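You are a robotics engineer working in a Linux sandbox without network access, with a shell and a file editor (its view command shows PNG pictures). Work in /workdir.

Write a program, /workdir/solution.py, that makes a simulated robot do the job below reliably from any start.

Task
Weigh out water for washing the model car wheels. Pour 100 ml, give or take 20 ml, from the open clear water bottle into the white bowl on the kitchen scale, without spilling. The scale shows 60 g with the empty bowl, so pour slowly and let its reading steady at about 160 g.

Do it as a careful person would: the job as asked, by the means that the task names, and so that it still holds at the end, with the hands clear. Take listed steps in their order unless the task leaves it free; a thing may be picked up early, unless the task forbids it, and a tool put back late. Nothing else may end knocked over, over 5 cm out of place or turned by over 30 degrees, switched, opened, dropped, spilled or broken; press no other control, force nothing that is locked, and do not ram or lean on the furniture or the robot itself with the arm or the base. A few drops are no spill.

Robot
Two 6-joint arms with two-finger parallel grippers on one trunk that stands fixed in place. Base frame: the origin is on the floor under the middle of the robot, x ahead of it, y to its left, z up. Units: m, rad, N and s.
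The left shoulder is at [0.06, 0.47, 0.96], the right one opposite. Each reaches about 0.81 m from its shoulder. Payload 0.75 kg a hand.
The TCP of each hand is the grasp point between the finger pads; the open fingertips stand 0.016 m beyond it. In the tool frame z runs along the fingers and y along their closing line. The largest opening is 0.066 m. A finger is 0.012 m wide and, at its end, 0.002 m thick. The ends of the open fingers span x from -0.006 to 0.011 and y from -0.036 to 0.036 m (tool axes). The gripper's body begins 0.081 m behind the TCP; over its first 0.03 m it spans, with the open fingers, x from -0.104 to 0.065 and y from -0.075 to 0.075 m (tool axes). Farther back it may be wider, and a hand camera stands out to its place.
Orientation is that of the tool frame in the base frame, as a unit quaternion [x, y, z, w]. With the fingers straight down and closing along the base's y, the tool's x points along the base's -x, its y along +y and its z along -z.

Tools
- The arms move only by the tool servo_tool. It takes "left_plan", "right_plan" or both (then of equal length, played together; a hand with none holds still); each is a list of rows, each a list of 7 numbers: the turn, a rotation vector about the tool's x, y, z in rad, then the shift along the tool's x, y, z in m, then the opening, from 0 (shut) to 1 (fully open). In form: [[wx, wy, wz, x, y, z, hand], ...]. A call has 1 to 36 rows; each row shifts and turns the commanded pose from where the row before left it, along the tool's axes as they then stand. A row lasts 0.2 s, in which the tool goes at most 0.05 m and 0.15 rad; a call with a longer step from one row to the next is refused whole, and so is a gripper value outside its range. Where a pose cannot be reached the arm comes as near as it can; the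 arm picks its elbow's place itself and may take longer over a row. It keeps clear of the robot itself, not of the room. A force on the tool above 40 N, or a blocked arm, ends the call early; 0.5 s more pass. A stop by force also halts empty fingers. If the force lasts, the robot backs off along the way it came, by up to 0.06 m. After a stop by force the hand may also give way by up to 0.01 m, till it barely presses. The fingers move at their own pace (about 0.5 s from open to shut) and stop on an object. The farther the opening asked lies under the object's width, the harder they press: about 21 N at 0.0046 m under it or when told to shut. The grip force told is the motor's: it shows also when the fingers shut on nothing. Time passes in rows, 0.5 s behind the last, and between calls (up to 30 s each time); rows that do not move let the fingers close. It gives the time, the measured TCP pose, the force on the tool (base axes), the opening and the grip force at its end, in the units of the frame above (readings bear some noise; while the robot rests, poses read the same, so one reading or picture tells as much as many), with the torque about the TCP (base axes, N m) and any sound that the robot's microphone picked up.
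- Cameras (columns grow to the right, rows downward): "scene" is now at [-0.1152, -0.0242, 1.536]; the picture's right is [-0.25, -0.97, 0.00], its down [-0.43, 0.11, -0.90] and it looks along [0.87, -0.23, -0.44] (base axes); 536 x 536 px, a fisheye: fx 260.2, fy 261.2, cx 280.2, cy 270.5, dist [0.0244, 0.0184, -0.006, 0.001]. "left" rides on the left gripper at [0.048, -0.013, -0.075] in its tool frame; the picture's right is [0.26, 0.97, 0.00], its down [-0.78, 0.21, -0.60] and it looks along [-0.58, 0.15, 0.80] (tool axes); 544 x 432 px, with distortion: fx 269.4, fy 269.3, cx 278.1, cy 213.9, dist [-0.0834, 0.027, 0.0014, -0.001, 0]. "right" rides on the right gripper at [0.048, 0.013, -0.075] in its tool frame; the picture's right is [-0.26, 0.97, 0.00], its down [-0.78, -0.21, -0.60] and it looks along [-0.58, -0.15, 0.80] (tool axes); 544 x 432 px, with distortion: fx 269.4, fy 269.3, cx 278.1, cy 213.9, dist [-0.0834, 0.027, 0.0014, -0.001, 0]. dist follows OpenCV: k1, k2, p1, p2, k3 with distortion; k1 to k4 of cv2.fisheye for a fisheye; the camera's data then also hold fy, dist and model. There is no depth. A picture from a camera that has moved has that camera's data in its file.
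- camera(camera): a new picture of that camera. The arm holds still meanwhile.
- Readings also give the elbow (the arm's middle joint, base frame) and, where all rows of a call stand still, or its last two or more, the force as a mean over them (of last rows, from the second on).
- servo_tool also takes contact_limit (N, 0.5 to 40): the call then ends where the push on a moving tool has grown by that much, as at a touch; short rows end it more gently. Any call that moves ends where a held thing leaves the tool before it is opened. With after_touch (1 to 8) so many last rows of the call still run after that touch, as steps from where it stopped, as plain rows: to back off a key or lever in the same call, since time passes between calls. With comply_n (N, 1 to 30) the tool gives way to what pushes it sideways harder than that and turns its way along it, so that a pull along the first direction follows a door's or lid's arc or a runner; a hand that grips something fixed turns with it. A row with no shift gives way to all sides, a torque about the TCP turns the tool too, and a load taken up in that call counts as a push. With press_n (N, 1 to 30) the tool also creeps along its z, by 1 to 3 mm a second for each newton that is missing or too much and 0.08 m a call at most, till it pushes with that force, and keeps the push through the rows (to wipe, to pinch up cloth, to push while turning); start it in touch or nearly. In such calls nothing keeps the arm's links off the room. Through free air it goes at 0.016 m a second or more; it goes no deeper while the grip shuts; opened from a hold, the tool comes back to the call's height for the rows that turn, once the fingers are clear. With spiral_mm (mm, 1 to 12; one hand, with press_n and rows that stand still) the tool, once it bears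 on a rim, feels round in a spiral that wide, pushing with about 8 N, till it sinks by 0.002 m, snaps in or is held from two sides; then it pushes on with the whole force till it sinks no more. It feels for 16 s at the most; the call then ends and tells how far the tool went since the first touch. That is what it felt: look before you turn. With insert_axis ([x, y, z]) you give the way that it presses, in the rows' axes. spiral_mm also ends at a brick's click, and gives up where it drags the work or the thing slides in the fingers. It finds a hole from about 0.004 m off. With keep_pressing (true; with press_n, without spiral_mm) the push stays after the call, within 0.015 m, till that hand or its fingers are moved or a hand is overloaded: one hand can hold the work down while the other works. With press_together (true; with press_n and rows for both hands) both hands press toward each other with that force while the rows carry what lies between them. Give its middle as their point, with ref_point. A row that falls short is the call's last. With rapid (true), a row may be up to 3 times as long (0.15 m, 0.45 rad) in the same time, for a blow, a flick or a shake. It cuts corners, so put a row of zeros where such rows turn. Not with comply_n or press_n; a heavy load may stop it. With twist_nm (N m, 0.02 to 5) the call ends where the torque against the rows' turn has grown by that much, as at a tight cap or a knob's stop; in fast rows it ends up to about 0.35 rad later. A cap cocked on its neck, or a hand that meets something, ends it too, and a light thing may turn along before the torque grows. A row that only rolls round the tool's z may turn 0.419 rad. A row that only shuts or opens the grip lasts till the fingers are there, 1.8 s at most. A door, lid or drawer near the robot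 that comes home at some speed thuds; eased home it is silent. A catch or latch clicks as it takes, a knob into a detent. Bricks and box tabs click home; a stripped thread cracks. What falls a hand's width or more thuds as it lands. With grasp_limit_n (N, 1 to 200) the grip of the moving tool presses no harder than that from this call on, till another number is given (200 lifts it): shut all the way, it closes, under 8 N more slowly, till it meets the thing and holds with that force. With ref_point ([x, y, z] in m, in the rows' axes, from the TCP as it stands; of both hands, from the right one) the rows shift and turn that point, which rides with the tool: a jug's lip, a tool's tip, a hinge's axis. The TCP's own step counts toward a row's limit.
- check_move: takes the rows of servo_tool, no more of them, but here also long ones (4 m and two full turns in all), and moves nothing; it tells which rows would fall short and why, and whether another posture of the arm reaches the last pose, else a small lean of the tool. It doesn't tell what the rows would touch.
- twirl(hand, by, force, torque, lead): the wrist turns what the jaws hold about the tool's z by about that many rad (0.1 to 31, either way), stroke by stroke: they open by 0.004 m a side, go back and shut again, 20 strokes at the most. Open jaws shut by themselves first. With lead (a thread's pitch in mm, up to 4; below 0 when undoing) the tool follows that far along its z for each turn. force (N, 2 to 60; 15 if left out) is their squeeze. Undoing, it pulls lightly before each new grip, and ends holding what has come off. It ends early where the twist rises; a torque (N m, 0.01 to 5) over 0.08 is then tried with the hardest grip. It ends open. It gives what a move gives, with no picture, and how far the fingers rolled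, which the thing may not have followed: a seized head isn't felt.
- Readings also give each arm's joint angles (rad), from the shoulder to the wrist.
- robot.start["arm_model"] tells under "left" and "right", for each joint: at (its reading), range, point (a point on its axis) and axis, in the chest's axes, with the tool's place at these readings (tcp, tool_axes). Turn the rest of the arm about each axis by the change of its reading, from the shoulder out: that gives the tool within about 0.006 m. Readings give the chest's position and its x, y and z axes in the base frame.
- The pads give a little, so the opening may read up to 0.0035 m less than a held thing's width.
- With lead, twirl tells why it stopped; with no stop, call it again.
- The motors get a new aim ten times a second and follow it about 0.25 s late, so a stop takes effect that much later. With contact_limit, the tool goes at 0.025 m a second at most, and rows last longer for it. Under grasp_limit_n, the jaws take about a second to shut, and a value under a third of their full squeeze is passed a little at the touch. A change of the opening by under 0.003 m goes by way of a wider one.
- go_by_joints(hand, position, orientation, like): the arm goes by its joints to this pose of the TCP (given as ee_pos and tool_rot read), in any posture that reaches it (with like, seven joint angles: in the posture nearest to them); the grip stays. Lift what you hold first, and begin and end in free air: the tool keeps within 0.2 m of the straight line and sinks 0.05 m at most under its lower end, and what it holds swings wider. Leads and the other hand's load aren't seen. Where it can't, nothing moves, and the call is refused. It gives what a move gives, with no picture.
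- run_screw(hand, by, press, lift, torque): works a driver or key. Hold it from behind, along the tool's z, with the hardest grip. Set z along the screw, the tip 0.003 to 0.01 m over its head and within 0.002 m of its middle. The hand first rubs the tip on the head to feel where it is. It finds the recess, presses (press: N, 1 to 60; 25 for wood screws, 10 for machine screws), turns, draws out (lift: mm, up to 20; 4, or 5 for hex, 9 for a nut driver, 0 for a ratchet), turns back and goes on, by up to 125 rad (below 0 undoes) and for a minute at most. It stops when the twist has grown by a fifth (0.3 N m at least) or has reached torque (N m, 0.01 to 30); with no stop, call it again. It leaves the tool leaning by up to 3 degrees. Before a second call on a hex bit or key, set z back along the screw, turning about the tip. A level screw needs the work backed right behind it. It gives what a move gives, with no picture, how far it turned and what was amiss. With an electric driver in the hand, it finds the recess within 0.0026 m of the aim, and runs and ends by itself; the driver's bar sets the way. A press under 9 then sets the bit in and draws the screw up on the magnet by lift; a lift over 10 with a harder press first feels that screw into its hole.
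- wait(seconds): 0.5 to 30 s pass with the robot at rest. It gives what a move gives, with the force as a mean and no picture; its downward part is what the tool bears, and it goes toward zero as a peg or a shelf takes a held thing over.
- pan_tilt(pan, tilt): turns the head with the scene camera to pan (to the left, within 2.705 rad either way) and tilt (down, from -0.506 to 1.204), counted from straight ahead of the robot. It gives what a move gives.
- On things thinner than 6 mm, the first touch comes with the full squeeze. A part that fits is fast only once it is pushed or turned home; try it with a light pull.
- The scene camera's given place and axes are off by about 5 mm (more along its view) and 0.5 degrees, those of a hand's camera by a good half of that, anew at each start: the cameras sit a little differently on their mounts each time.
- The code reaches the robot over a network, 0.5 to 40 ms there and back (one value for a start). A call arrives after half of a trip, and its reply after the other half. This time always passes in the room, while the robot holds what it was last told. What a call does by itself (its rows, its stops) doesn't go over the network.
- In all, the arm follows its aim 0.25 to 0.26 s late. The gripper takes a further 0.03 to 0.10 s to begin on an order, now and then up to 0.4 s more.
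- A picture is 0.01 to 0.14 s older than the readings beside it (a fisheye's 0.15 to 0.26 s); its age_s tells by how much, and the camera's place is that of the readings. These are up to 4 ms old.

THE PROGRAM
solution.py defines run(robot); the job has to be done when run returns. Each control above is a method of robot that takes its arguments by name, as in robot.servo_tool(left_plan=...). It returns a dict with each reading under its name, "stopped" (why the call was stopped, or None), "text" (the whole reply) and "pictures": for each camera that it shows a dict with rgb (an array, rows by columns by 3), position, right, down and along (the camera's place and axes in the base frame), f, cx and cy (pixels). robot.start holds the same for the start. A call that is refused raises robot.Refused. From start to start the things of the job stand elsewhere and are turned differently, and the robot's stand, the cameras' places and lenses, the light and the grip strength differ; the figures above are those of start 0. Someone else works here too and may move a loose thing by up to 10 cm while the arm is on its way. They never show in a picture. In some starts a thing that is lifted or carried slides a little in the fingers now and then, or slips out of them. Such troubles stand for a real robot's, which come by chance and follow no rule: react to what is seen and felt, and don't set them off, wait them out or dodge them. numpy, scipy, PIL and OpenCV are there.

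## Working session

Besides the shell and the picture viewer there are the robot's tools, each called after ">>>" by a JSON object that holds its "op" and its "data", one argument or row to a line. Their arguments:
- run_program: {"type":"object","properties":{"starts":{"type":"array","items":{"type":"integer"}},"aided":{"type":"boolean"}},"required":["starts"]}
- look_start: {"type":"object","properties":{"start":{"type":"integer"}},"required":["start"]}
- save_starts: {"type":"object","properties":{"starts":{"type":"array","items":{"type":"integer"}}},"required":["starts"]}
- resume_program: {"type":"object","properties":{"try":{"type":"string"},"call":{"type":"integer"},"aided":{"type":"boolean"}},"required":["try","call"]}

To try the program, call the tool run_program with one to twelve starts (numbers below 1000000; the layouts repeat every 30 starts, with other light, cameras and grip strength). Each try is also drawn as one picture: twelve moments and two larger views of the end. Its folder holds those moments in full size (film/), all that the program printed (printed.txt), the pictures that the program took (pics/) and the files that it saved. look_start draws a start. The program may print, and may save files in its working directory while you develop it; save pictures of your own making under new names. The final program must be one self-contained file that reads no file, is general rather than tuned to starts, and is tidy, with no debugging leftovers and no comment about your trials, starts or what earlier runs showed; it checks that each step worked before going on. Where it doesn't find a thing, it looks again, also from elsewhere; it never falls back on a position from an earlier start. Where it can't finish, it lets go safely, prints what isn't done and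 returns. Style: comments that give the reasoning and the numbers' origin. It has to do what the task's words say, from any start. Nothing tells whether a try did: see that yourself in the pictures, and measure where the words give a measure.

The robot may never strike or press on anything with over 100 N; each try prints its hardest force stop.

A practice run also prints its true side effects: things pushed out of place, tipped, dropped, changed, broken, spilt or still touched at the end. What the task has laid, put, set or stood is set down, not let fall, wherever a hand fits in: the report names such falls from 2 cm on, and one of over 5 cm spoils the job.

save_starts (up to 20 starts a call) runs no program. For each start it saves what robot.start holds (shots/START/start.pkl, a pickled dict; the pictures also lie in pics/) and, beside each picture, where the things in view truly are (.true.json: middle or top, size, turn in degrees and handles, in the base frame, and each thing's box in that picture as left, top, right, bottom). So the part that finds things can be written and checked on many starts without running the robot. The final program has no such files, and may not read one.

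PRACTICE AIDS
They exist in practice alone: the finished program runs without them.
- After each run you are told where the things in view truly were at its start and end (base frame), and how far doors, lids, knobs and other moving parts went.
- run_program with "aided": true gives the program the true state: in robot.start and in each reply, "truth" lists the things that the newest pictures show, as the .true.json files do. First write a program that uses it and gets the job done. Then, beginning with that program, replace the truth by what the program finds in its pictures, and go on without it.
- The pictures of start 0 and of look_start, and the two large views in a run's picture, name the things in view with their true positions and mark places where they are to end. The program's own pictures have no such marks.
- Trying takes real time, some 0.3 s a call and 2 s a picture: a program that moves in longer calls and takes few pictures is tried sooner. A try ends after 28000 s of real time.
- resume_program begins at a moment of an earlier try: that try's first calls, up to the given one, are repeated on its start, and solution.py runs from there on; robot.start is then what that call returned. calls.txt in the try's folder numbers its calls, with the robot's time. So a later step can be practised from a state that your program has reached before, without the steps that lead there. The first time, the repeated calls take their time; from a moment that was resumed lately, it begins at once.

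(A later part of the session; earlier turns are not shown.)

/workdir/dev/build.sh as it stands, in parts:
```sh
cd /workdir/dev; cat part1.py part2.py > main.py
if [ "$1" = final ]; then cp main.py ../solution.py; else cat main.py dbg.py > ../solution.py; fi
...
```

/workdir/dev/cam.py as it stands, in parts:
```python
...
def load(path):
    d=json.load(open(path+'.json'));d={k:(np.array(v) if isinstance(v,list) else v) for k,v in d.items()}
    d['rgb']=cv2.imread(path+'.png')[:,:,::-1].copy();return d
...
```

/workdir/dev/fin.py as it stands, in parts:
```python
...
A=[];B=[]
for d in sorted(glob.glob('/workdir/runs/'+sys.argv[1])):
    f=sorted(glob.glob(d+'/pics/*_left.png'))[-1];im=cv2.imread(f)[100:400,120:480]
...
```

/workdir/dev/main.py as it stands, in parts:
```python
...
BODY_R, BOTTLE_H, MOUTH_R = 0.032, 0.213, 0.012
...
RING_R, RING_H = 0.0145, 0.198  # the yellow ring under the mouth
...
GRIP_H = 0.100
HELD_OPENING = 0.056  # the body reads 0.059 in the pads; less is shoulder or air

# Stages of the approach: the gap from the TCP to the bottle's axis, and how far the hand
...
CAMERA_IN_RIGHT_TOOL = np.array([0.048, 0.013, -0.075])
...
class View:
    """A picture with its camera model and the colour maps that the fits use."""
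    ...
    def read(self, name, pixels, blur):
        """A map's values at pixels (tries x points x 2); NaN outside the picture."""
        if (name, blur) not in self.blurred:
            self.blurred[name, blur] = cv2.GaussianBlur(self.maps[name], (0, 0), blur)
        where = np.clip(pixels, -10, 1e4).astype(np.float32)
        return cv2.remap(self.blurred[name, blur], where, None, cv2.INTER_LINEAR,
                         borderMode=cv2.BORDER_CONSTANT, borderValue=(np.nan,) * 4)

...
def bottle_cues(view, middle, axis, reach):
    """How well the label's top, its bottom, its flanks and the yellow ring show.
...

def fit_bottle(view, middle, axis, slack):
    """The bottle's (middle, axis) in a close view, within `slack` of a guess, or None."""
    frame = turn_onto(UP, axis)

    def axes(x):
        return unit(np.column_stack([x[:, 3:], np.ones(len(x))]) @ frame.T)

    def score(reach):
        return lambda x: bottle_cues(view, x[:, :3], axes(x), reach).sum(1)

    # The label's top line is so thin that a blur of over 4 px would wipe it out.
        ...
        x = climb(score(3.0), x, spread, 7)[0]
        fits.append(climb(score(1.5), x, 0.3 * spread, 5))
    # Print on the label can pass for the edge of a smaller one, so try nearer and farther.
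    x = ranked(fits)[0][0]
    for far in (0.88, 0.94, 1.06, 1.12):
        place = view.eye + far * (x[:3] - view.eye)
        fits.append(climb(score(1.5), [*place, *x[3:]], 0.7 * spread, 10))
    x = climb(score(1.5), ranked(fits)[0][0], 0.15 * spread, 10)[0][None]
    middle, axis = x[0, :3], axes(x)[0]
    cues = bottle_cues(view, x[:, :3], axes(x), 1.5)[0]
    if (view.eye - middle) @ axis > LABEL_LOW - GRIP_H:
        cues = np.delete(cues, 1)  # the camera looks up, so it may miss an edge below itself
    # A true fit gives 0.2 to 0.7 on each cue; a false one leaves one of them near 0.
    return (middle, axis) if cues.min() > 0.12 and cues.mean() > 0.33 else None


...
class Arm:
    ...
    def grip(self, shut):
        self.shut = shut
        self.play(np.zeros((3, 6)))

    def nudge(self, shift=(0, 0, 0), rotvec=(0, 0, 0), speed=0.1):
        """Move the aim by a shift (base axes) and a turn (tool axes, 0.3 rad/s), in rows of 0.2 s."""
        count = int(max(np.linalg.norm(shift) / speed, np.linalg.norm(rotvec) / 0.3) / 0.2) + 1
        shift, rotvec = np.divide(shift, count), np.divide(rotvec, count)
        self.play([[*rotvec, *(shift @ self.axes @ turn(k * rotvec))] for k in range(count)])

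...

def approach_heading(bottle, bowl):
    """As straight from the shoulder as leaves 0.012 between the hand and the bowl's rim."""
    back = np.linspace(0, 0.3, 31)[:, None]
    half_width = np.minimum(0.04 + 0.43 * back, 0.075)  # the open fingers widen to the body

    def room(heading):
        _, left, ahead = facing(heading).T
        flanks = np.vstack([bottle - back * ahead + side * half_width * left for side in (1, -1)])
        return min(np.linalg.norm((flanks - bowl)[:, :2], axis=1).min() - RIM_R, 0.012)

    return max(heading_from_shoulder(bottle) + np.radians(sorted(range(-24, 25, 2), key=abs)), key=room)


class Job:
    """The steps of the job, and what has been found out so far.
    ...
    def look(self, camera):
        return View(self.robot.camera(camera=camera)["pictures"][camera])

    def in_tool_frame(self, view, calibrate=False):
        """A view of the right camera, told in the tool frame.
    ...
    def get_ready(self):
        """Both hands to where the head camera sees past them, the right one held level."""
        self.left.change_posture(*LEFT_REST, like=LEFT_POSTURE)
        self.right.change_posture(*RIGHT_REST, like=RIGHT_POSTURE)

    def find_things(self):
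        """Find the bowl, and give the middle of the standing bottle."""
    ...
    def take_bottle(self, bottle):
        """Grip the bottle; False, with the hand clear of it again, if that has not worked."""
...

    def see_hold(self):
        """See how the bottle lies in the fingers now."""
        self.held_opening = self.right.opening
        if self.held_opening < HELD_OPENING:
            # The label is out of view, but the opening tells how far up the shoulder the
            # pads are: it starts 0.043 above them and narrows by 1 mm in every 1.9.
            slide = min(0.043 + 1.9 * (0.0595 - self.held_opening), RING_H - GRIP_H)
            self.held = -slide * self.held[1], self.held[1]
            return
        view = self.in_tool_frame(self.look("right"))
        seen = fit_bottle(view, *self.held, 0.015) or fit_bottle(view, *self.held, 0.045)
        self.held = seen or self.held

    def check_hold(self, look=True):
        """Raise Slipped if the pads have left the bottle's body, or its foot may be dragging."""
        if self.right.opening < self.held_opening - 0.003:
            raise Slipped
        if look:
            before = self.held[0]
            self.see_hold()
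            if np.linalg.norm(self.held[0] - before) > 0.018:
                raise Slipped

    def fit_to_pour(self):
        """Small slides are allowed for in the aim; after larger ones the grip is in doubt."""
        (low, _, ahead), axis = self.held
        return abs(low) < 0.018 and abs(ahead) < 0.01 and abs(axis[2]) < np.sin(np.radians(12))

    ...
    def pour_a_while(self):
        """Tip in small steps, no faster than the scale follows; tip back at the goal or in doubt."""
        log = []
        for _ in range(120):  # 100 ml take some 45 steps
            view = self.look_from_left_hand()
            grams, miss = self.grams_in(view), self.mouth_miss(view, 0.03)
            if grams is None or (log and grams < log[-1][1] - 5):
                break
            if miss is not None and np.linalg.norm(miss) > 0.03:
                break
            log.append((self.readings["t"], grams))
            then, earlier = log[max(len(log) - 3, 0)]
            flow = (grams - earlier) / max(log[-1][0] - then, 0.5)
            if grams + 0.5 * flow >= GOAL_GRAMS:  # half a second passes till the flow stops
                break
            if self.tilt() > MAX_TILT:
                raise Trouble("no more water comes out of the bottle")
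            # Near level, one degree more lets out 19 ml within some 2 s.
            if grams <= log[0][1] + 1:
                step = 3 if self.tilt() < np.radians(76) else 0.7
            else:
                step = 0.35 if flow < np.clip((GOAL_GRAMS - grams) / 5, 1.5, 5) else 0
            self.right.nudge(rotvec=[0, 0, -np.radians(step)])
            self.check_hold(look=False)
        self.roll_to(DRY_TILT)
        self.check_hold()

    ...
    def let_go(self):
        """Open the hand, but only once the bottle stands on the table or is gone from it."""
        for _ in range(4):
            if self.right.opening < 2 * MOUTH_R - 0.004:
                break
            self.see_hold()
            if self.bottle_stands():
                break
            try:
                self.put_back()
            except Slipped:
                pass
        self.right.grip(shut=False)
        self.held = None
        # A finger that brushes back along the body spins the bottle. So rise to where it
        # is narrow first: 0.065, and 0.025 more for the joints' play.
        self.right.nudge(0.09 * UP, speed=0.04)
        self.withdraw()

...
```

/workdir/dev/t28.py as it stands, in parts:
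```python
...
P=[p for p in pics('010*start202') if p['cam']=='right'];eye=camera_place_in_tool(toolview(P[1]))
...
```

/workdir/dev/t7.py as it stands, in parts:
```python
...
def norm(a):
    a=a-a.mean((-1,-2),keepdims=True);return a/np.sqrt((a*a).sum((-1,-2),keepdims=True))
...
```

View /workdir/pics/holds.png

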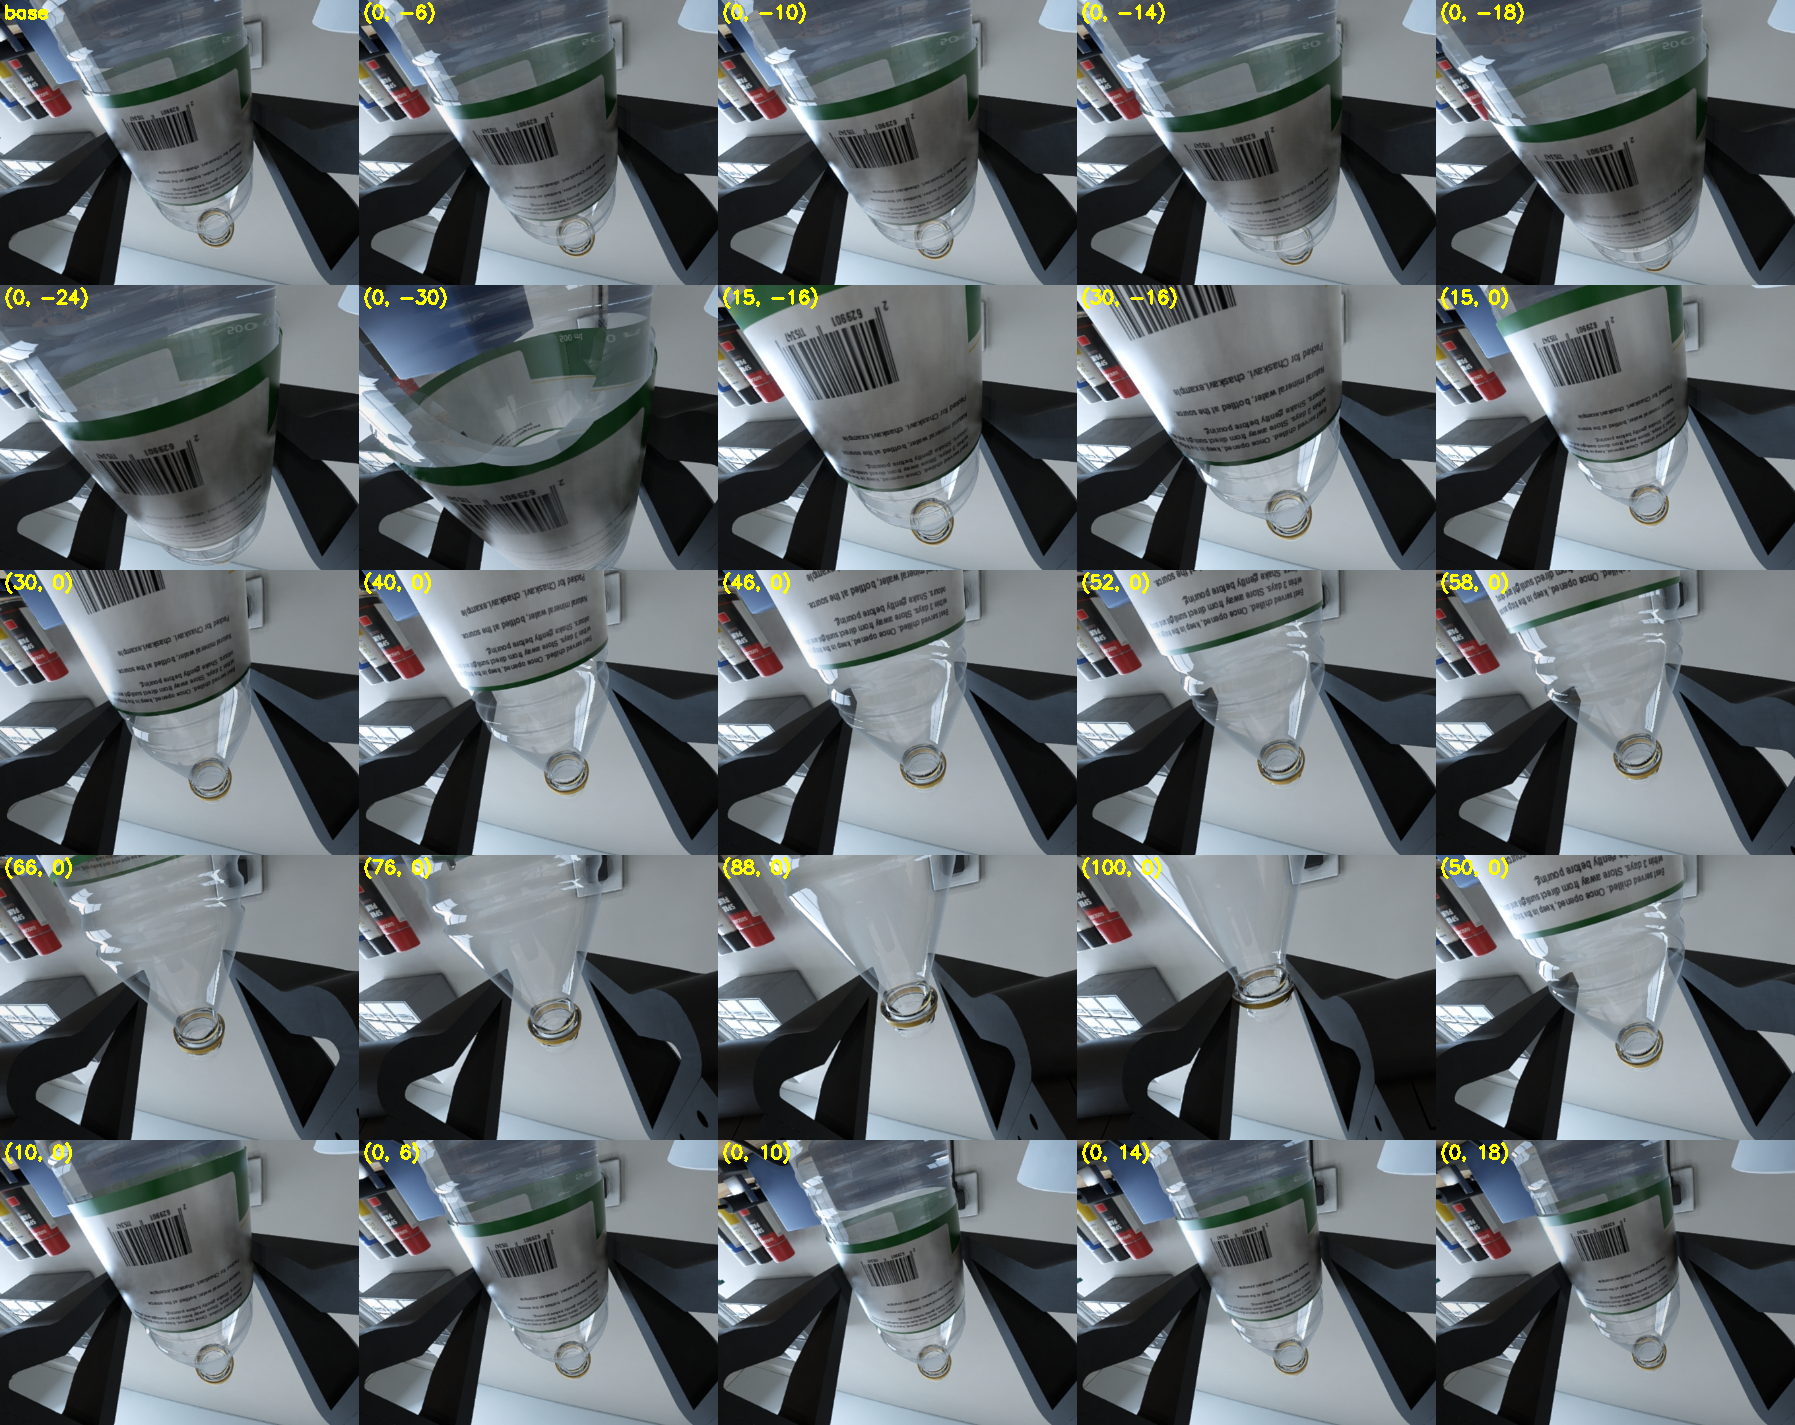

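```bash
cd /workdir/dev; cp part1.py part1_v2.py; cp part2.py part2_v2.py; python3 - <<'E'
def sub(path, old, new):
    s=open(path).read(); assert s.count(old)==1,(path,old,s.count(old)); open(path,'w').write(s.replace(old,new))
sub('part1.py','''HELD_OPENING = 0.056  # the body reads 0.059 in the pads; less is shoulder or air
''','''BODY_OPENING = 0.059  # as the 0.064 wide body reads in the pads, which give a little
HELD_OPENING = BODY_OPENING - 0.003  # less is shoulder, air, or a hold behind the pads
''')
sub('part1.py','''def fit_bottle(view, middle, axis, slack):
    """The bottle's (middle, axis) in a close view, within `slack` of a guess, or None."""
''','''def match_bottle(view, middle, axis, slack):
    """The (middle, axis) within `slack` of a guess that suits a close view best, and its cues."""
''')
sub('part1.py','''    middle, axis = x[0, :3], axes(x)[0]
    cues = bottle_cues(view, x[:, :3], axes(x), 1.5)[0]
''','''    return (x[0, :3], axes(x)[0]), bottle_cues(view, x[:, :3], axes(x), 1.5)[0]


def fit_bottle(view, middle, axis, slack):
    """The bottle's (middle, axis) in a close view, or None unless every cue bears it out."""
    (middle, axis), cues = match_bottle(view, middle, axis, slack)
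''')
sub('part2.py','''def approach_heading(bottle, bowl):''','''def narrow_hold(view, held, opening):
    """How the bottle lies in fingers that have closed in on it, given how it lay before.

    Either the pads have ridden up its shoulder, which starts 0.043 above them and
    narrows by 1 mm in every 1.9; or its body lies deeper in the fingers, which narrow
    by 1 mm in every 4.4. The heights differ by 0.05, so the picture has to tell which.
    """
    (low, _, _), axis = held
    narrowed = BODY_OPENING - opening
    on_shoulder = -min(0.043 + 1.9 * narrowed, RING_H - GRIP_H) * axis
    if narrowed > 0.009:  # so deep a body would meet the camera; and the label is out of view
        return on_shoulder, axis
    guesses = on_shoulder, np.array([low, 0, -4.4 * narrowed])
    matches = [match_bottle(view, guess, axis, 0.015) for guess in guesses]
    return max(matches, key=lambda match: match[1].sum())[0]


def approach_heading(bottle, bowl):''')
s=open('part2.py').read()
a=s.index('    def see_hold(self):'); b=s.index('    def fit_to_pour(self):')
s=s[:a]+'''    def see_hold(self):
        """See how the bottle lies in the fingers now."""
        self.held_opening = self.right.opening
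        view = self.in_tool_frame(self.look("right"))
        if self.held_opening < HELD_OPENING:
            self.held = narrow_hold(view, self.held, self.held_opening)
        else:
            seen = fit_bottle(view, *self.held, 0.015) or fit_bottle(view, *self.held, 0.045)
            self.held = seen or self.held

    def check_hold(self):
        """Raise Slipped if the bottle has slid so far that its foot may be dragging."""
        before = self.held[0]
        self.see_hold()
        if np.linalg.norm(self.held[0] - before) > 0.018 or self.hand_empty():
            raise Slipped

    def hand_empty(self):
        return self.right.opening < 2 * MOUTH_R - 0.004

'''+s[b:]
open('part2.py','w').write(s)
sub('part2.py','''            self.check_hold(look=False)
''','''            if self.right.opening < self.held_opening - 0.003:  # the bottle has slid
                break
''')
sub('part2.py','''            if self.right.opening < 2 * MOUTH_R - 0.004:
                break
''','''            if self.hand_empty():
                break
''')
E
cat part1.py part2.py > main.py; python3 -c "import main"; diff final_073808.py main.py
cat > tail_holds.py <<'E'

import pickle
def run(robot):
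    job = Job(robot)
    job.get_ready()
    for _ in range(3):
        if job.take_bottle(job.find_things()): break
    R = job.readings
    hand = job.right
    base, axes = hand.place, hand.axes
    out = []
    def shot(tag):
        r = robot.camera(camera="right")
        p = r["pictures"]["right"]
        t = [t for t in r.get("truth", []) if t["name"] == "water bottle"]
        out.append(dict(tag=tag, pic=p, opening=hand.opening, place=hand.place, axes=hand.axes, truth=t, held=job.held, eye=np.median(job.camera_places, axis=0)))
    shot("base")
    for low, ahead in [(0, -13), (0, -18), (0, -24), (-12, -18), (-10, -26), (12, -24), (25, -24), (38, -18), (44, -10), (50, -10), (49, 0), (54, 0), (59, 0), (52, 8), (64, 0), (75, 0), (25, 0), (0, 0)]:
        hand.grip(shut=False)
        goal = base - axes @ np.array([low, 0, ahead]) / 1000
        for _ in range(3):
            d = goal - hand.place
            if np.linalg.norm(d) > 0.0025:
                hand.nudge(d, speed=0.03)
        hand.grip(shut=True)
        shot((low, ahead))
    hand.grip(shut=False)
    pickle.dump(out, open("holds.pkl", "wb"))
E
cat main.py tail_holds.py > ../solution.py
```

```text
26c26,27
< HELD_OPENING = 0.056  # the body reads 0.059 in the pads; less is shoulder or air
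---
> BODY_OPENING = 0.059  # as the 0.064 wide body reads in the pads, which give a little
> HELD_OPENING = BODY_OPENING - 0.003  # less is shoulder, air, or a hold behind the pads
302,303c303,304
< def fit_bottle(view, middle, axis, slack):
<     """The bottle's (middle, axis) in a close view, within `slack` of a guess, or None."""
---
> def match_bottle(view, middle, axis, slack):
>     """The (middle, axis) within `slack` of a guess that suits a close view best, and its cues."""
326,327c327,332
<     middle, axis = x[0, :3], axes(x)[0]
<     cues = bottle_cues(view, x[:, :3], axes(x), 1.5)[0]
---
>     return (x[0, :3], axes(x)[0]), bottle_cues(view, x[:, :3], axes(x), 1.5)[0]
> 
> 
> def fit_bottle(view, middle, axis, slack):
>     """The bottle's (middle, axis) in a close view, or None unless every cue bears it out."""
>     (middle, axis), cues = match_bottle(view, middle, axis, slack)
546a552,568
> def narrow_hold(view, held, opening):
>     """How the bottle lies in fingers that have closed in on it, given how it lay before.
> 
>     Either the pads have ridden up its shoulder, which starts 0.043 above them and
>     narrows by 1 mm in every 1.9; or its body lies deeper in the fingers, which narrow
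>     by 1 mm in every 4.4. The heights differ by 0.05, so the picture has to tell which.
>     """
>     (low, _, _), axis = held
>     narrowed = BODY_OPENING - opening
>     on_shoulder = -min(0.043 + 1.9 * narrowed, RING_H - GRIP_H) * axis
>     if narrowed > 0.009:  # so deep a body would meet the camera; and the label is out of view
>         return on_shoulder, axis
>     guesses = on_shoulder, np.array([low, 0, -4.4 * narrowed])
>     matches = [match_bottle(view, guess, axis, 0.015) for guess in guesses]
>     return max(matches, key=lambda match: match[1].sum())[0]
> 
> 
743,748d764
<         if self.held_opening < HELD_OPENING:
<             # The label is out of view, but the opening tells how far up the shoulder the
<             # pads are: it starts 0.043 above them and narrows by 1 mm in every 1.9.
<             slide = min(0.043 + 1.9 * (0.0595 - self.held_opening), RING_H - GRIP_H)
<             self.held = -slide * self.held[1], self.held[1]
<             return
750,751c766,770
<         seen = fit_bottle(view, *self.held, 0.015) or fit_bottle(view, *self.held, 0.045)
<         self.held = seen or self.held
---
>         if self.held_opening < HELD_OPENING:
>             self.held = narrow_hold(view, self.held, self.held_opening)
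>         else:
>             seen = fit_bottle(view, *self.held, 0.015) or fit_bottle(view, *self.held, 0.045)
>             self.held = seen or self.held
753,755c772,776
<     def check_hold(self, look=True):
<         """Raise Slipped if the pads have left the bottle's body, or its foot may be dragging."""
<         if self.right.opening < self.held_opening - 0.003:
---
>     def check_hold(self):
>         """Raise Slipped if the bottle has slid so far that its foot may be dragging."""
>         before = self.held[0]
>         self.see_hold()
>         if np.linalg.norm(self.held[0] - before) > 0.018 or self.hand_empty():
757,761c778,780
<         if look:
<             before = self.held[0]
<             self.see_hold()
<             if np.linalg.norm(self.held[0] - before) > 0.018:
<                 raise Slipped
---
> 
>     def hand_empty(self):
>         return self.right.opening < 2 * MOUTH_R - 0.004
935c954,955
<             self.check_hold(look=False)
---
>             if self.right.opening < self.held_opening - 0.003:  # the bottle has slid
>                 break
981c1001
<             if self.right.opening < 2 * MOUTH_R - 0.004:
---
>             if self.hand_empty():
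```

>>> {"op": "run_program", "data": {
  "starts": [1001,1008,1013,1016,1023,1029],
  "aided": true
}}

```text
start 1001: the program ran to its end; ended at 110 s after 108 calls; force stops 0; side effects: none; picture: runs/030_start1001/film.png
truly, at the start (base frame, m): water bottle middle [0.666, -0.069, 0.906], turned 113.0 degrees; wash bowl middle [0.584, 0.047, 0.849], turned -135.0 degrees; kitchen scale middle [0.571, 0.034, 0.809], turned -45.0 degrees
truly, at the end (base frame, m): water bottle middle [0.663, -0.069, 0.907], turned 114.0 degrees; wash bowl middle [0.584, 0.047, 0.849], turned -135.0 degrees; soldering station heat dial middle [0.791, -0.114, 0.887], turned to 0.0 degrees (shut 0.0, open 270.0); soldering station middle [0.826, -0.121, 0.84], turned -45.0 degrees; kitchen scale middle [0.571, 0.034, 0.809], turned -45.0 degrees; soldering station cord middle [0.828, 0.069, 0.827]; soldering station plug middle [0.846, 0.125, 0.94], turned -45.0 degrees; lid middle [0.849, -0.353, 0.806], turned -135.0 degrees; white-spoked wheel middle [1.027, -0.203, 0.804], turned -73.0 degrees; white-spoked wheel middle [1.059, -0.171, 0.804], turned -135.0 degrees
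truly, parts that move: soldering station heat dial turns from 0 (shut) to 270 (open) degrees: 0 at the start, 0 to 0 on the way, 0 at the end

start 1008: the program ran to its end; ended at 110 s after 106 calls; force stops 0; side effects: none; picture: runs/030_start1008/film.png
truly, at the start (base frame, m): water bottle middle [0.66, -0.085, 0.906], turned -113.0 degrees; wash bowl middle [0.619, 0.082, 0.849], turned -135.0 degrees; kitchen scale tare button middle [0.585, -0.03, 0.819], slid to -0.0 (shut 0.0, open 0.002); kitchen scale middle [0.607, 0.069, 0.809], turned -45.0 degrees
truly, at the end (base frame, m): water bottle middle [0.659, -0.086, 0.906], turned -112.0 degrees; wash bowl middle [0.619, 0.082, 0.849], turned -135.0 degrees; soldering station heat dial middle [0.826, -0.079, 0.887], turned to 0.0 degrees (shut 0.0, open 270.0); soldering iron cord middle [0.77, -0.175, 0.808]; kitchen scale middle [0.607, 0.069, 0.809], turned -45.0 degrees; soldering station middle [0.861, -0.086, 0.84], turned -45.0 degrees; soldering iron middle [0.903, -0.122, 0.834], turned -45.0 degrees; soldering station cord middle [0.864, 0.104, 0.827]; soldering station plug middle [0.882, 0.161, 0.94], turned -45.0 degrees; white-spoked wheel middle [1.063, -0.168, 0.804], turned -73.0 degrees; white-spoked wheel middle [1.095, -0.136, 0.804], turned -135.0 degrees
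truly, parts that move: kitchen scale tare button slides from 0 (shut) to 2 (open) mm: -0 at the start, -0 to -0 on the way, -0 at the end; soldering station heat dial turns from 0 (shut) to 270 (open) degrees: 0 at the start, 0 to 0 on the way, 0 at the end; top sideboard drawer slides from 0 (shut) to 308 (open) mm: 0 at the start, 0 to 0 on the way, 0 at the end

start 1013: the program ran to its end; ended at 113 s after 115 calls; force stops 0; side effects: none; picture: runs/030_start1013/film.png
truly, at the start (base frame, m): water bottle middle [0.644, -0.107, 0.906], turned 151.0 degrees; wash bowl middle [0.584, 0.047, 0.849], turned -135.0 degrees; kitchen scale tare button middle [0.549, -0.066, 0.819], slid to -0.0 (shut 0.0, open 0.002); kitchen scale middle [0.571, 0.034, 0.809], turned -45.0 degrees
truly, at the end (base frame, m): water bottle middle [0.645, -0.11, 0.906], turned 151.0 degrees; wash bowl middle [0.584, 0.047, 0.849], turned -135.0 degrees; soldering iron cord middle [0.735, -0.21, 0.808]; soldering station middle [0.826, -0.122, 0.84], turned -45.0 degrees; kitchen scale middle [0.571, 0.034, 0.809], turned -45.0 degrees; soldering iron middle [0.868, -0.158, 0.834], turned -45.0 degrees; soldering station cord middle [0.828, 0.069, 0.827]; soldering station plug middle [0.846, 0.125, 0.94], turned -45.0 degrees; white-spoked wheel middle [1.056, -0.231, 0.804], turned -42.0 degrees
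truly, parts that move: kitchen scale tare button slides from 0 (shut) to 2 (open) mm: -0 at the start, -0 to -0 on the way, -0 at the end; soldering station heat dial turns from 0 (shut) to 270 (open) degrees: 0 at the start, 0 to 0 on the way, 0 at the end; top sideboard drawer slides from 0 (shut) to 308 (open) mm: 0 at the start, 0 to 0 on the way, 0 at the end

start 1016: the program ran to its end; ended at 111 s after 107 calls; force stops 0; side effects: none; picture: runs/030_start1016/film.png
truly, at the start (base frame, m): water bottle middle [0.643, -0.091, 0.906], turned 136.0 degrees; wash bowl middle [0.619, 0.082, 0.849], turned -135.0 degrees; kitchen scale tare button middle [0.585, -0.03, 0.819], slid to -0.0 (shut 0.0, open 0.002); kitchen scale middle [0.607, 0.069, 0.809], turned -45.0 degrees
truly, at the end (base frame, m): water bottle middle [0.643, -0.088, 0.907], turned 136.0 degrees; wash bowl middle [0.619, 0.082, 0.849], turned -135.0 degrees; kitchen scale tare button middle [0.585, -0.03, 0.819], slid to -0.0 (shut 0.0, open 0.002); soldering iron cord middle [0.77, -0.175, 0.808]; soldering station heat dial middle [0.826, -0.079, 0.887], turned to 0.0 degrees (shut 0.0, open 270.0); kitchen scale middle [0.607, 0.069, 0.809], turned -45.0 degrees; soldering station middle [0.861, -0.086, 0.84], turned -45.0 degrees; soldering iron middle [0.903, -0.122, 0.834], turned -45.0 degrees; soldering station cord middle [0.864, 0.104, 0.827]; soldering station plug middle [0.882, 0.161, 0.94], turned -45.0 degrees; white-spoked wheel middle [1.063, -0.168, 0.804], turned -73.0 degrees
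truly, parts that move: kitchen scale tare button slides from 0 (shut) to 2 (open) mm: -0 at the start, -0 to -0 on the way, -0 at the end; soldering station heat dial turns from 0 (shut) to 270 (open) degrees: 0 at the start, 0 to 0 on the way, 0 at the end

start 1023: the program ran to its end; ended at 121 s after 114 calls; force stops 0; side effects: none; picture: runs/030_start1023/film.png
truly, at the start (base frame, m): water bottle middle [0.664, -0.17, 0.906], turned -53.0 degrees; wash bowl middle [0.619, 0.011, 0.849], turned -135.0 degrees; kitchen scale middle [0.607, -0.001, 0.809], turned -45.0 degrees
truly, at the end (base frame, m): water bottle middle [0.665, -0.17, 0.906], turned -50.0 degrees; wash bowl middle [0.619, 0.011, 0.849], turned -135.0 degrees; soldering iron cord middle [0.77, -0.246, 0.808]; soldering station heat dial middle [0.826, -0.15, 0.887], turned to 0.0 degrees (shut 0.0, open 270.0); soldering station middle [0.861, -0.157, 0.84], turned -45.0 degrees; kitchen scale middle [0.607, -0.001, 0.809], turned -45.0 degrees; soldering iron middle [0.903, -0.193, 0.834], turned -45.0 degrees; soldering station cord middle [0.864, 0.033, 0.827]; soldering station plug middle [0.882, 0.09, 0.94], turned -45.0 degrees; white-spoked wheel middle [1.063, -0.238, 0.804], turned -73.0 degrees; white-spoked wheel middle [1.095, -0.206, 0.804], turned -135.0 degrees
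truly, parts that move: soldering station heat dial turns from 0 (shut) to 270 (open) degrees: 0 at the start, 0 to 0 on the way, 0 at the end; kitchen scale tare button slides from 0 (shut) to 2 (open) mm: -0 at the start, -0 to -0 on the way, -0 at the end; top sideboard drawer slides from 0 (shut) to 308 (open) mm: 0 at the start, 0 to 0 on the way, 0 at the end

start 1029: the program ran to its end; ended at 119 s after 115 calls; force stops 0; side effects: none; picture: runs/030_start1029/film.png
truly, at the start (base frame, m): water bottle middle [0.667, -0.091, 0.906], turned 43.0 degrees; wash bowl middle [0.584, 0.047, 0.849], turned -135.0 degrees; kitchen scale tare button middle [0.549, -0.066, 0.819], slid to -0.0 (shut 0.0, open 0.002); kitchen scale middle [0.571, 0.034, 0.809], turned -45.0 degrees
truly, at the end (base frame, m): water bottle middle [0.666, -0.091, 0.906], turned 43.0 degrees; wash bowl middle [0.584, 0.047, 0.849], turned -135.0 degrees; soldering station heat dial middle [0.791, -0.115, 0.887], turned to 0.0 degrees (shut 0.0, open 270.0); soldering station middle [0.826, -0.122, 0.84], turned -45.0 degrees; soldering iron cord middle [0.735, -0.21, 0.808]; kitchen scale middle [0.571, 0.034, 0.809], turned -45.0 degrees; soldering station cord middle [0.828, 0.069, 0.827]; soldering station plug middle [0.846, 0.125, 0.94], turned -45.0 degrees; lid middle [0.849, -0.354, 0.806], turned -135.0 degrees; white-spoked wheel middle [1.027, -0.203, 0.804], turned -73.0 degrees; white-spoked wheel middle [1.059, -0.171, 0.804], turned -135.0 degrees; white-spoked wheel middle [1.088, -0.199, 0.804], turned -104.0 degrees
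truly, parts that move: kitchen scale tare button slides from 0 (shut) to 2 (open) mm: -0 at the start, -0 to -0 on the way, -0 at the end; soldering station heat dial turns from 0 (shut) to 270 (open) degrees: 0 at the start, 0 to 0 on the way, 0 at the end; top sideboard drawer slides from 0 (shut) to 308 (open) mm: 0 at the start, 0 to 0 on the way, 0 at the end
```

```bash
cd /workdir; cp dev/final_073808.py solution.py; cd dev; cat > t40.py <<'E'
import pickle,sys,glob,numpy as np
from multiprocessing import Pool
from main import *
np.set_printoptions(precision=0,suppress=True,linewidth=220)
def one(a):
    d,h,h0=a
    v=View(h['pic']);v.axes=h['axes'].T@v.axes;v.eye=h.get('eye',CAMERA_IN_RIGHT_TOOL)
    held=h.get('held',(np.array([-0.0025,0.001,-0.001]),np.array([-1.,0,0])))
    true=held[0]+(h0['place']-h['place'])@h['axes']
    if h['truth'] and h0['truth']: true=true+np.subtract(h['truth'][0]['centre'],h0['truth'][0]['centre'])@h['axes']
    if h['opening']<HELD_OPENING:
        got=narrow_hold(v,held,h['opening']);kind='narrow'
        n=BODY_OPENING-h['opening']
        sc=np.array([match_bottle(v,g,held[1],0.015)[1].sum()*100 for g in (-min(0.043+1.9*n,0.098)*held[1],np.array([held[0][0],0,-4.4*n]))]) if n<=0.009 else ''
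    else:
        got=fit_bottle(v,*held,0.015) or fit_bottle(v,*held,0.045);kind='wide' if got else 'UNSEEN';got=got or held;sc=''
    e=(got[0]-true)*1000
    return f"{d[-4:]} {str(h['tag']):10s} {h['opening']:.4f} {kind:6s} true {true*1000} err {e} lean {np.degrees(got[1][1:])} {sc} {'<<<<' if np.abs(e).max()>7 else ''}"
J=[]
for p in sys.argv[1:]:
    for d in sorted(glob.glob('/workdir/runs/'+p)):
        try: H=pickle.load(open(d+'/holds.pkl','rb'))
        except FileNotFoundError: continue
        J+=[(d,h,H[0]) for h in H]
import os
with Pool(os.cpu_count()) as P:
    for l in P.imap(one,J): print(l,flush=True)
E
nproc; OMP_NUM_THREADS=1 timeout 560 python3 t40.py '029_*' '030_*'
```

```text
2
1027 base       0.0581 wide   true [-2.  1. -1.] err [ 0.  0. -0.] lean [0. 0.]  
1027 (0, -6)    0.0565 wide   true [-2.  0. -7.] err [-0.  1. -1.] lean [ 0. -0.]  
1027 (0, -10)   0.0562 wide   true [ -1.   0. -10.] err [ 0.  1. -1.] lean [-0. -0.]  
1027 (0, -14)   0.0555 narrow true [ -3.   0. -13.] err [ 0.  1. -1.] lean [-1. -0.] [114. 189.] 
1027 (0, -18)   0.0545 narrow true [ -2.   0. -18.] err [ 0.  1. -1.] lean [-1.  0.] [117. 170.] 
1027 (0, -24)   0.0536 narrow true [ -1.  -1. -22.] err [-0.  2. -1.] lean [-1. -1.] [109. 151.] 
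1027 (0, -30)   0.0522 narrow true [ -3.  -1. -28.] err [ 0.  2. -1.] lean [-0.  0.] [ 64. 116.] 
1027 (15, -16)  0.0554 narrow true [ 16.   1. -13.] err [-2.  1.  0.] lean [-1. -2.] [ 73. 191.] 
1027 (30, -16)  0.0555 narrow true [ 27.   1. -13.] err [-0.  1. -0.] lean [-0. -2.] [170. 141.] 
1027 (15, 0)    0.0587 wide   true [13.  1.  1.] err [ 0.  1. -0.] lean [-0. -1.]  
1027 (30, 0)    0.0593 wide   true [27.  1.  1.] err [ 0. -0.  1.] lean [ 0. -2.]  
1027 (40, 0)    0.0589 wide   true [37.  2.  2.] err [-0. -1.  1.] lean [ 0. -2.]  
1027 (46, 0)    0.0577 UNSEEN true [43.  1.  2.] err [-46.  -0.  -3.] lean [0. 0.]  <<<<
1027 (52, 0)    0.0546 narrow true [48.  1.  2.] err [0. 0. 1.] lean [ 0. -2.] [148. 131.] 
1027 (58, 0)    0.0505 narrow true [55.  1.  3.] err [-0. -1.  2.] lean [ 0. -4.] [138.  92.] 
1027 (66, 0)    0.0436 narrow true [64.  1.  2.] err [ 8. -1. -2.] lean [0. 0.]  <<<<
1027 (76, 0)    0.0382 narrow true [73.  2.  3.] err [ 9. -2. -3.] lean [0. 0.]  <<<<
1027 (88, 0)    0.0305 narrow true [85.  1.  3.] err [12. -1. -3.] lean [0. 0.]  <<<<
1027 (100, 0)   0.0259 narrow true [96.  2.  4.] err [ 2. -2. -4.] lean [0. 0.]  
1027 (50, 0)    0.0530 narrow true [50.  1. -1.] err [ 0. -0.  1.] lean [ 0. -1.] [142. 125.] 
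1027 (10, 0)    0.0583 wide   true [ 6.  1. -1.] err [ 0.  0. -0.] lean [ 0. -1.]  
1027 (0, 6)     0.0601 wide   true [-2.  1.  6.] err [-0. -0. -1.] lean [-0.  0.]  
1027 (0, 10)    0.0601 wide   true [-12.   1.  12.] err [-1. -0.  0.] lean [ 1. -2.]  
1027 (0, 14)    0.0597 wide   true [-3.  1. 12.] err [-0.  0.  0.] lean [ 0. -2.]  
1027 (0, 18)    0.0589 wide   true [-3.  1. 17.] err [-0.  0. -0.] lean [ 0. -2.]  
1001 base       0.0586 wide   true [-1. -1.  1.] err [0. 0. 0.] lean [ 1. -1.]  
1001 (0, -13)   0.0546 narrow true [ -2.  -0. -12.] err [ 1. -0. -0.] lean [ 1. -1.] [ 96. 198.] 
1001 (0, -18)   0.0537 narrow true [ -2.  -0. -18.] err [ 1. -1.  0.] lean [ 1. -1.] [102. 181.] 
1001 (0, -24)   0.0530 narrow true [ -1.   1. -22.] err [ 1. -1. -0.] lean [ 1. -1.] [ 81. 150.] 
1001 (-12, -18) 0.0543 narrow true [-14.  -1. -16.] err [-0. -0. -0.] lean [-0. -1.] [115. 190.] 
1001 (-10, -26) 0.0521 narrow true [-12.  -0. -26.] err [-1. -0.  0.] lean [ 1. -1.] [ 54. 151.] 
1001 (12, -24)  0.0533 narrow true [ 11.   2. -22.] err [ 2. -2. -0.] lean [ 1. -3.] [ 78. 185.] 
1001 (25, -24)  0.0526 narrow true [ 23.   2. -21.] err [ 0. -3. -0.] lean [ 1. -3.] [108. 157.] 
1001 (38, -18)  0.0540 narrow true [ 37.   2. -17.] err [-0. -4.  1.] lean [ 2. -3.] [179. 159.] 
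1001 (44, -10)  0.0554 narrow true [41.  2. -9.] err [ 0. -4.  2.] lean [ 2. -4.] [168. 151.] 
1001 (50, -10)  0.0520 narrow true [49.  4. -8.] err [ 1. -5.  1.] lean [ 1. -3.] [150. 133.] 
1001 (49, 0)    0.0548 narrow true [46.  3.  1.] err [ 1. -5.  2.] lean [ 1. -4.] [154. 137.] 
1001 (54, 0)    0.0513 narrow true [52.  4.  1.] err [ 1. -6.  2.] lean [ 1. -4.] [147. 112.] 
1001 (59, 0)    0.0483 narrow true [57.  3.  2.] err [ 6. -4. -1.] lean [ 0. -1.]  
1001 (52, 8)    0.0541 narrow true [49.  3.  7.] err [ 1. -4.  3.] lean [ 1. -4.] [152. 121.] 
1001 (64, 0)    0.0462 narrow true [60.  4.  3.] err [ 7. -4. -1.] lean [ 0. -1.]  
1001 (75, 0)    0.0374 narrow true [73.  5.  3.] err [11. -5. -1.] lean [ 0. -1.]  <<<<
1001 (25, 0)    0.0578 wide   true [22.  1. -3.] err [ 1. -2.  1.] lean [ 0. -1.]  
1001 (0, 0)     0.0584 wide   true [-1. -0. -1.] err [ 1. -0. -0.] lean [-1. -1.]  
1008 base       0.0593 wide   true [-1.  0.  0.] err [0. 0. 0.] lean [-0.  1.]  
1008 (0, -13)   0.0562 wide   true [ -1.   0. -13.] err [-0. -0.  0.] lean [-0.  1.]  
1008 (0, -18)   0.0554 narrow true [ -2.   0. -17.] err [ 0.  0. -1.] lean [-0.  1.] [105. 184.] 
1008 (0, -24)   0.0539 narrow true [ -0.   0. -24.] err [ 0. -0. -0.] lean [-0.  1.] [113. 154.] 
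1008 (-12, -18) 0.0552 narrow true [-14.  -0. -17.] err [-1.  0. -0.] lean [-1.  1.] [ 93. 176.] 
1008 (-10, -26) 0.0536 narrow true [-11.  -1. -26.] err [-1.  1. -0.] lean [-0.  1.] [ 52. 143.] 
1008 (12, -24)  0.0541 narrow true [ 12.   1. -23.] err [ 0. -0. -0.] lean [-0. -1.] [ 95. 194.] 
1008 (25, -24)  0.0540 narrow true [ 24.  -0. -23.] err [-0.  1. -0.] lean [-0. -1.] [132. 156.] 
1008 (38, -18)  0.0545 narrow true [ 36.   1. -19.] err [ 0. -0.  0.] lean [-0. -2.] [177. 158.] 
1008 (44, -10)  0.0563 wide   true [ 43.   0. -11.] err [-0. -1.  1.] lean [ 0. -2.]  
1008 (50, -10)  0.0544 narrow true [ 49.   1. -11.] err [-12.  -4.  20.] lean [  1. -12.] [153. 132.] <<<<
1008 (49, 0)    0.0543 narrow true [49.  1. -2.] err [-1. -2.  2.] lean [ 0. -3.] [147. 132.] 
1008 (54, 0)    0.0513 narrow true [54.  1. -1.] err [ 0. -1. -0.] lean [-0. -2.] [141. 114.] 
1008 (59, 0)    0.0494 narrow true [56.  2. -1.] err [ 5. -1.  1.] lean [-0.  0.]  
1008 (52, 8)    0.0547 narrow true [50.  1.  6.] err [-1. -2.  3.] lean [ 0. -3.] [148. 132.] 
1008 (64, 0)    0.0458 narrow true [62.  2. -0.] err [ 6. -1. -0.] lean [-0.  0.]  
1008 (75, 0)    0.0381 narrow true [74.  1. -0.] err [ 9. -0. -0.] lean [-0.  0.]  <<<<
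1008 (25, 0)    0.0579 wide   true [24.  1. -4.] err [ 1. -1. -0.] lean [-0.  0.]  
1008 (0, 0)     0.0580 wide   true [-1.  0. -2.] err [ 0. -0. -0.] lean [-0.  1.]  
1013 base       0.0576 wide   true [-2. -0. -0.] err [ 0. -0. -0.] lean [ 0. -0.]  
1013 (0, -13)   0.0557 narrow true [ -2.  -1. -12.] err [ 0.  0. -0.] lean [ 0. -0.] [120. 193.] 
1013 (0, -18)   0.0545 narrow true [ -3.  -1. -17.] err [ 0.  1. -1.] lean [-0. -0.] [116. 182.] 
1013 (0, -24)   0.0529 narrow true [ -3.  -2. -24.] err [ 1.  1. -1.] lean [-0. -0.] [108. 151.] 
1013 (-12, -18) 0.0545 narrow true [-15.   0. -16.] err [-1. -1. -1.] lean [-0.  0.] [130. 184.] 
1013 (-10, -26) 0.0525 narrow true [-13.  -1. -26.] err [-0.  1. -1.] lean [ 0. -0.] [ 59. 143.] 
1013 (12, -24)  0.0533 narrow true [  9.  -2. -24.] err [ 2.  2. -0.] lean [-0. -3.] [108. 166.] 
1013 (25, -24)  0.0533 narrow true [ 24.  -3. -23.] err [-14.   3.  -1.] lean [-1. -0.] [ 64. 108.] <<<<
1013 (38, -18)  0.0540 narrow true [ 35.  -3. -17.] err [1. 3. 0.] lean [-0. -3.] [176. 159.] 
1013 (44, -10)  0.0557 narrow true [41. -4. -8.] err [1. 4. 1.] lean [-0. -3.] [158. 141.] 
1013 (50, -10)  0.0537 narrow true [46. -4. -8.] err [1. 3. 1.] lean [ 0. -4.] [146. 134.] 
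1013 (49, 0)    0.0550 narrow true [46. -4.  2.] err [0. 2. 2.] lean [ 1. -4.] [148. 135.] 
1013 (54, 0)    0.0520 narrow true [51. -4.  2.] err [2. 4. 1.] lean [ 0. -3.] [142. 112.] 
1013 (59, 0)    0.0478 narrow true [56. -4.  1.] err [ 8.  4. -1.] lean [ 0. -0.]  <<<<
1013 (52, 8)    0.0521 narrow true [52. -4.  8.] err [2. 4. 1.] lean [ 0. -3.] [143.  83.] 
1013 (64, 0)    0.0408 narrow true [67. -5. -0.] err [11.  4.  1.] lean [ 0. -0.]  <<<<
1013 (75, 0)    0.0411 narrow true [67. -5.  1.] err [10.  5. -0.] lean [ 0. -0.]  <<<<
1013 (25, 0)    0.0574 wide   true [23. -2. -3.] err [0. 1. 1.] lean [ 1. -1.]  
1013 (0, 0)     0.0580 wide   true [-2. -1. -2.] err [ 1.  0. -0.] lean [ 2. -1.]  
1016 base       0.0584 wide   true [-1. -0.  1.] err [0. 0. 0.] lean [ 0. -0.]  
1016 (0, -13)   0.0552 narrow true [ -2.   0. -12.] err [ 1. -0.  0.] lean [0. 0.] [108. 189.] 
1016 (0, -18)   0.0544 narrow true [ -1.   0. -17.] err [ 1. -0.  1.] lean [0. 0.] [106. 174.] 
1016 (0, -24)   0.0530 narrow true [ -1.   0. -24.] err [ 2. -1.  1.] lean [ 0. -0.] [104. 142.] 
1016 (-12, -18) 0.0545 narrow true [-14.  -1. -16.] err [ 1.  0. -0.] lean [0. 0.] [117. 191.] 
1016 (-10, -26) 0.0524 narrow true [-12.  -0. -26.] err [0. 0. 0.] lean [ 1. -0.] [ 47. 146.] 
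1016 (12, -24)  0.0534 narrow true [ 11.   1. -22.] err [ 1. -1.  1.] lean [ 1. -2.] [ 95. 133.] 
1016 (25, -24)  0.0534 narrow true [ 25.   2. -23.] err [-43.  -2.   4.] lean [-0.  5.] [ 93. 138.] <<<<
1016 (38, -18)  0.0545 narrow true [ 36.   2. -17.] err [ 2. -3.  2.] lean [ 1. -2.] [171. 147.] 
1016 (44, -10)  0.0556 narrow true [44.  3. -7.] err [ 1. -4.  4.] lean [ 2. -3.] [151. 130.] 
1016 (50, -10)  0.0521 narrow true [49.  3. -7.] err [ 1. -5.  5.] lean [ 2. -3.] [142. 132.] 
1016 (49, 0)    0.0555 narrow true [45.  2.  1.] err [ 0. -4.  6.] lean [ 2. -4.] [150. 143.] 
1016 (54, 0)    0.0509 narrow true [53.  2.  2.] err [ 0. -4.  6.] lean [ 2. -4.] [140. 111.] 
1016 (59, 0)    0.0493 narrow true [55.  2.  2.] err [ 6. -3. -2.] lean [ 0. -0.]  
1016 (52, 8)    0.0525 narrow true [50.  2. 10.] err [ 0. -4.  5.] lean [ 2. -4.] [144. 105.] 
1016 (64, 0)    0.0451 narrow true [62.  4.  2.] err [ 8. -4. -1.] lean [ 0. -0.]  <<<<
1016 (75, 0)    0.0370 narrow true [73.  4.  3.] err [11. -4. -2.] lean [ 0. -0.]  <<<<
1016 (25, 0)    0.0586 wide   true [24.  1.  0.] err [ 1. -1.  2.] lean [ 0. -1.]  
1016 (0, 0)     0.0586 wide   true [-1.  0. -1.] err [ 1. -0.  1.] lean [-0. -1.]  
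1023 base       0.0589 wide   true [-1.  0.  0.] err [-0.  0. -0.] lean [0. 1.]  
1023 (0, -13)   0.0551 narrow true [ -2.   0. -12.] err [ 2. -0. -1.] lean [0. 1.] [128. 204.] 
1023 (0, -18)   0.0545 narrow true [ -2.   0. -16.] err [ 1. -0. -0.] lean [0. 1.] [124. 194.] 
1023 (0, -24)   0.0529 narrow true [ -2.   0. -24.] err [ 1. -0. -0.] lean [-0.  1.] [116. 158.] 
1023 (-12, -18) 0.0543 narrow true [-14.   0. -17.] err [ 1.  0. -1.] lean [0. 1.] [132. 197.] 
1023 (-10, -26) 0.0524 narrow true [-14.   0. -25.] err [ 0.  0. -1.] lean [ 1. -0.] [ 53. 154.] 
1023 (12, -24)  0.0534 narrow true [ 10.  -0. -22.] err [ 2.  0. -0.] lean [ 0. -1.] [102. 181.] 
1023 (25, -24)  0.0533 narrow true [ 25.   0. -23.] err [-31.  -1.   2.] lean [-1.  4.] [100. 128.] <<<<
1023 (38, -18)  0.0548 narrow true [ 36.  -1. -16.] err [1. 0. 1.] lean [ 1. -1.] [177. 154.] 
1023 (44, -10)  0.0559 narrow true [42. -0. -9.] err [ 1. -0.  2.] lean [ 1. -2.] [162. 139.] 
1023 (50, -10)  0.0517 narrow true [50. -0. -9.] err [ 1. -0.  2.] lean [ 1. -2.] [148. 113.] 
1023 (49, 0)    0.0562 UNSEEN true [46. -0.  2.] err [-47.   1.  -2.] lean [0. 1.]  <<<<
1023 (54, 0)    0.0502 narrow true [54.  0.  2.] err [ 1. -1.  3.] lean [ 1. -2.] [145.  94.] 
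1023 (59, 0)    0.0489 narrow true [57.  0.  2.] err [ 6. -0. -3.] lean [0. 1.]  
1023 (52, 8)    0.0528 narrow true [51.  0.  9.] err [ 1. -1.  3.] lean [ 1. -3.] [150.  91.] 
1023 (64, 0)    0.0465 narrow true [61. -0.  3.] err [ 6.  0. -4.] lean [0. 1.]  
1023 (75, 0)    0.0367 narrow true [75. -0.  2.] err [11. -0. -3.] lean [0. 1.]  <<<<
1023 (25, 0)    0.0589 wide   true [23.  1.  0.] err [-2. -2.  4.] lean [ 1. -0.]  
1023 (0, 0)     0.0587 wide   true [-1. -0.  1.] err [1. 0. 1.] lean [1. 0.]  
1029 base       0.0585 wide   true [-5.  0. -0.] err [-0.  0. -0.] lean [ 0. -0.]  
1029 (0, -13)   0.0547 narrow true [ -4.   1. -14.] err [ 1. -1. -0.] lean [ 0. -0.] [128. 183.] 
1029 (0, -18)   0.0539 narrow true [ -7.   1. -18.] err [ 0. -1. -0.] lean [0. 0.] [126. 172.] 
1029 (0, -24)   0.0524 narrow true [ -8.   1. -25.] err [ 0. -1. -1.] lean [ 0. -0.] [119. 154.] 
1029 (-12, -18) 0.0541 narrow true [-18.   0. -17.] err [-1. -0. -1.] lean [ 0. -0.] [ 53. 158.] 
1029 (-10, -26) 0.0525 narrow true [-15.   0. -25.] err [-0.  0. -0.] lean [0. 0.] [ 56. 135.] 
1029 (12, -24)  0.0526 narrow true [  7.   1. -24.] err [ 1. -1. -0.] lean [ 0. -2.] [106. 155.] 
1029 (25, -24)  0.0525 narrow true [ 21.   1. -24.] err [-14.  -2.  -0.] lean [-0. -0.] [89. 98.] <<<<
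1029 (38, -18)  0.0541 narrow true [ 38.   1. -18.] err [ 0. -1.  1.] lean [ 1. -2.] [166. 152.] 
1029 (44, -10)  0.0553 narrow true [39.  1. -9.] err [ 0. -1.  0.] lean [ 0. -3.] [165. 145.] 
1029 (50, -10)  0.0536 narrow true [45.  1. -9.] err [ 0. -1.  2.] lean [ 1. -3.] [151. 138.] 
1029 (49, 0)    0.0570 UNSEEN true [44.  1.  1.] err [-49.  -1.  -2.] lean [ 0. -0.]  <<<<
1029 (54, 0)    0.0543 narrow true [48.  1.  1.] err [ 1. -0.  1.] lean [ 0. -3.] [149. 139.] 
1029 (59, 0)    0.0497 narrow true [55.  1.  2.] err [ 6. -2. -1.] lean [ 0. -0.]  
1029 (52, 8)    0.0526 narrow true [50.  1.  8.] err [ 1. -0.  1.] lean [-0. -3.] [150. 110.] 
1029 (64, 0)    0.0379 narrow true [71.  1. -4.] err [12. -2.  4.] lean [ 0. -0.]  <<<<
1029 (75, 0)    0.0404 narrow true [69.  1. -2.] err [10. -1.  2.] lean [ 0. -0.]  <<<<
1029 (25, 0)    0.0584 wide   true [20. -0.  0.] err [ 1.  0. -0.] lean [ 1. -0.]  
1029 (0, 0)     0.0583 wide   true [-5.  0. -0.] err [-0.  0. -0.] lean [ 0. -1.]  
```

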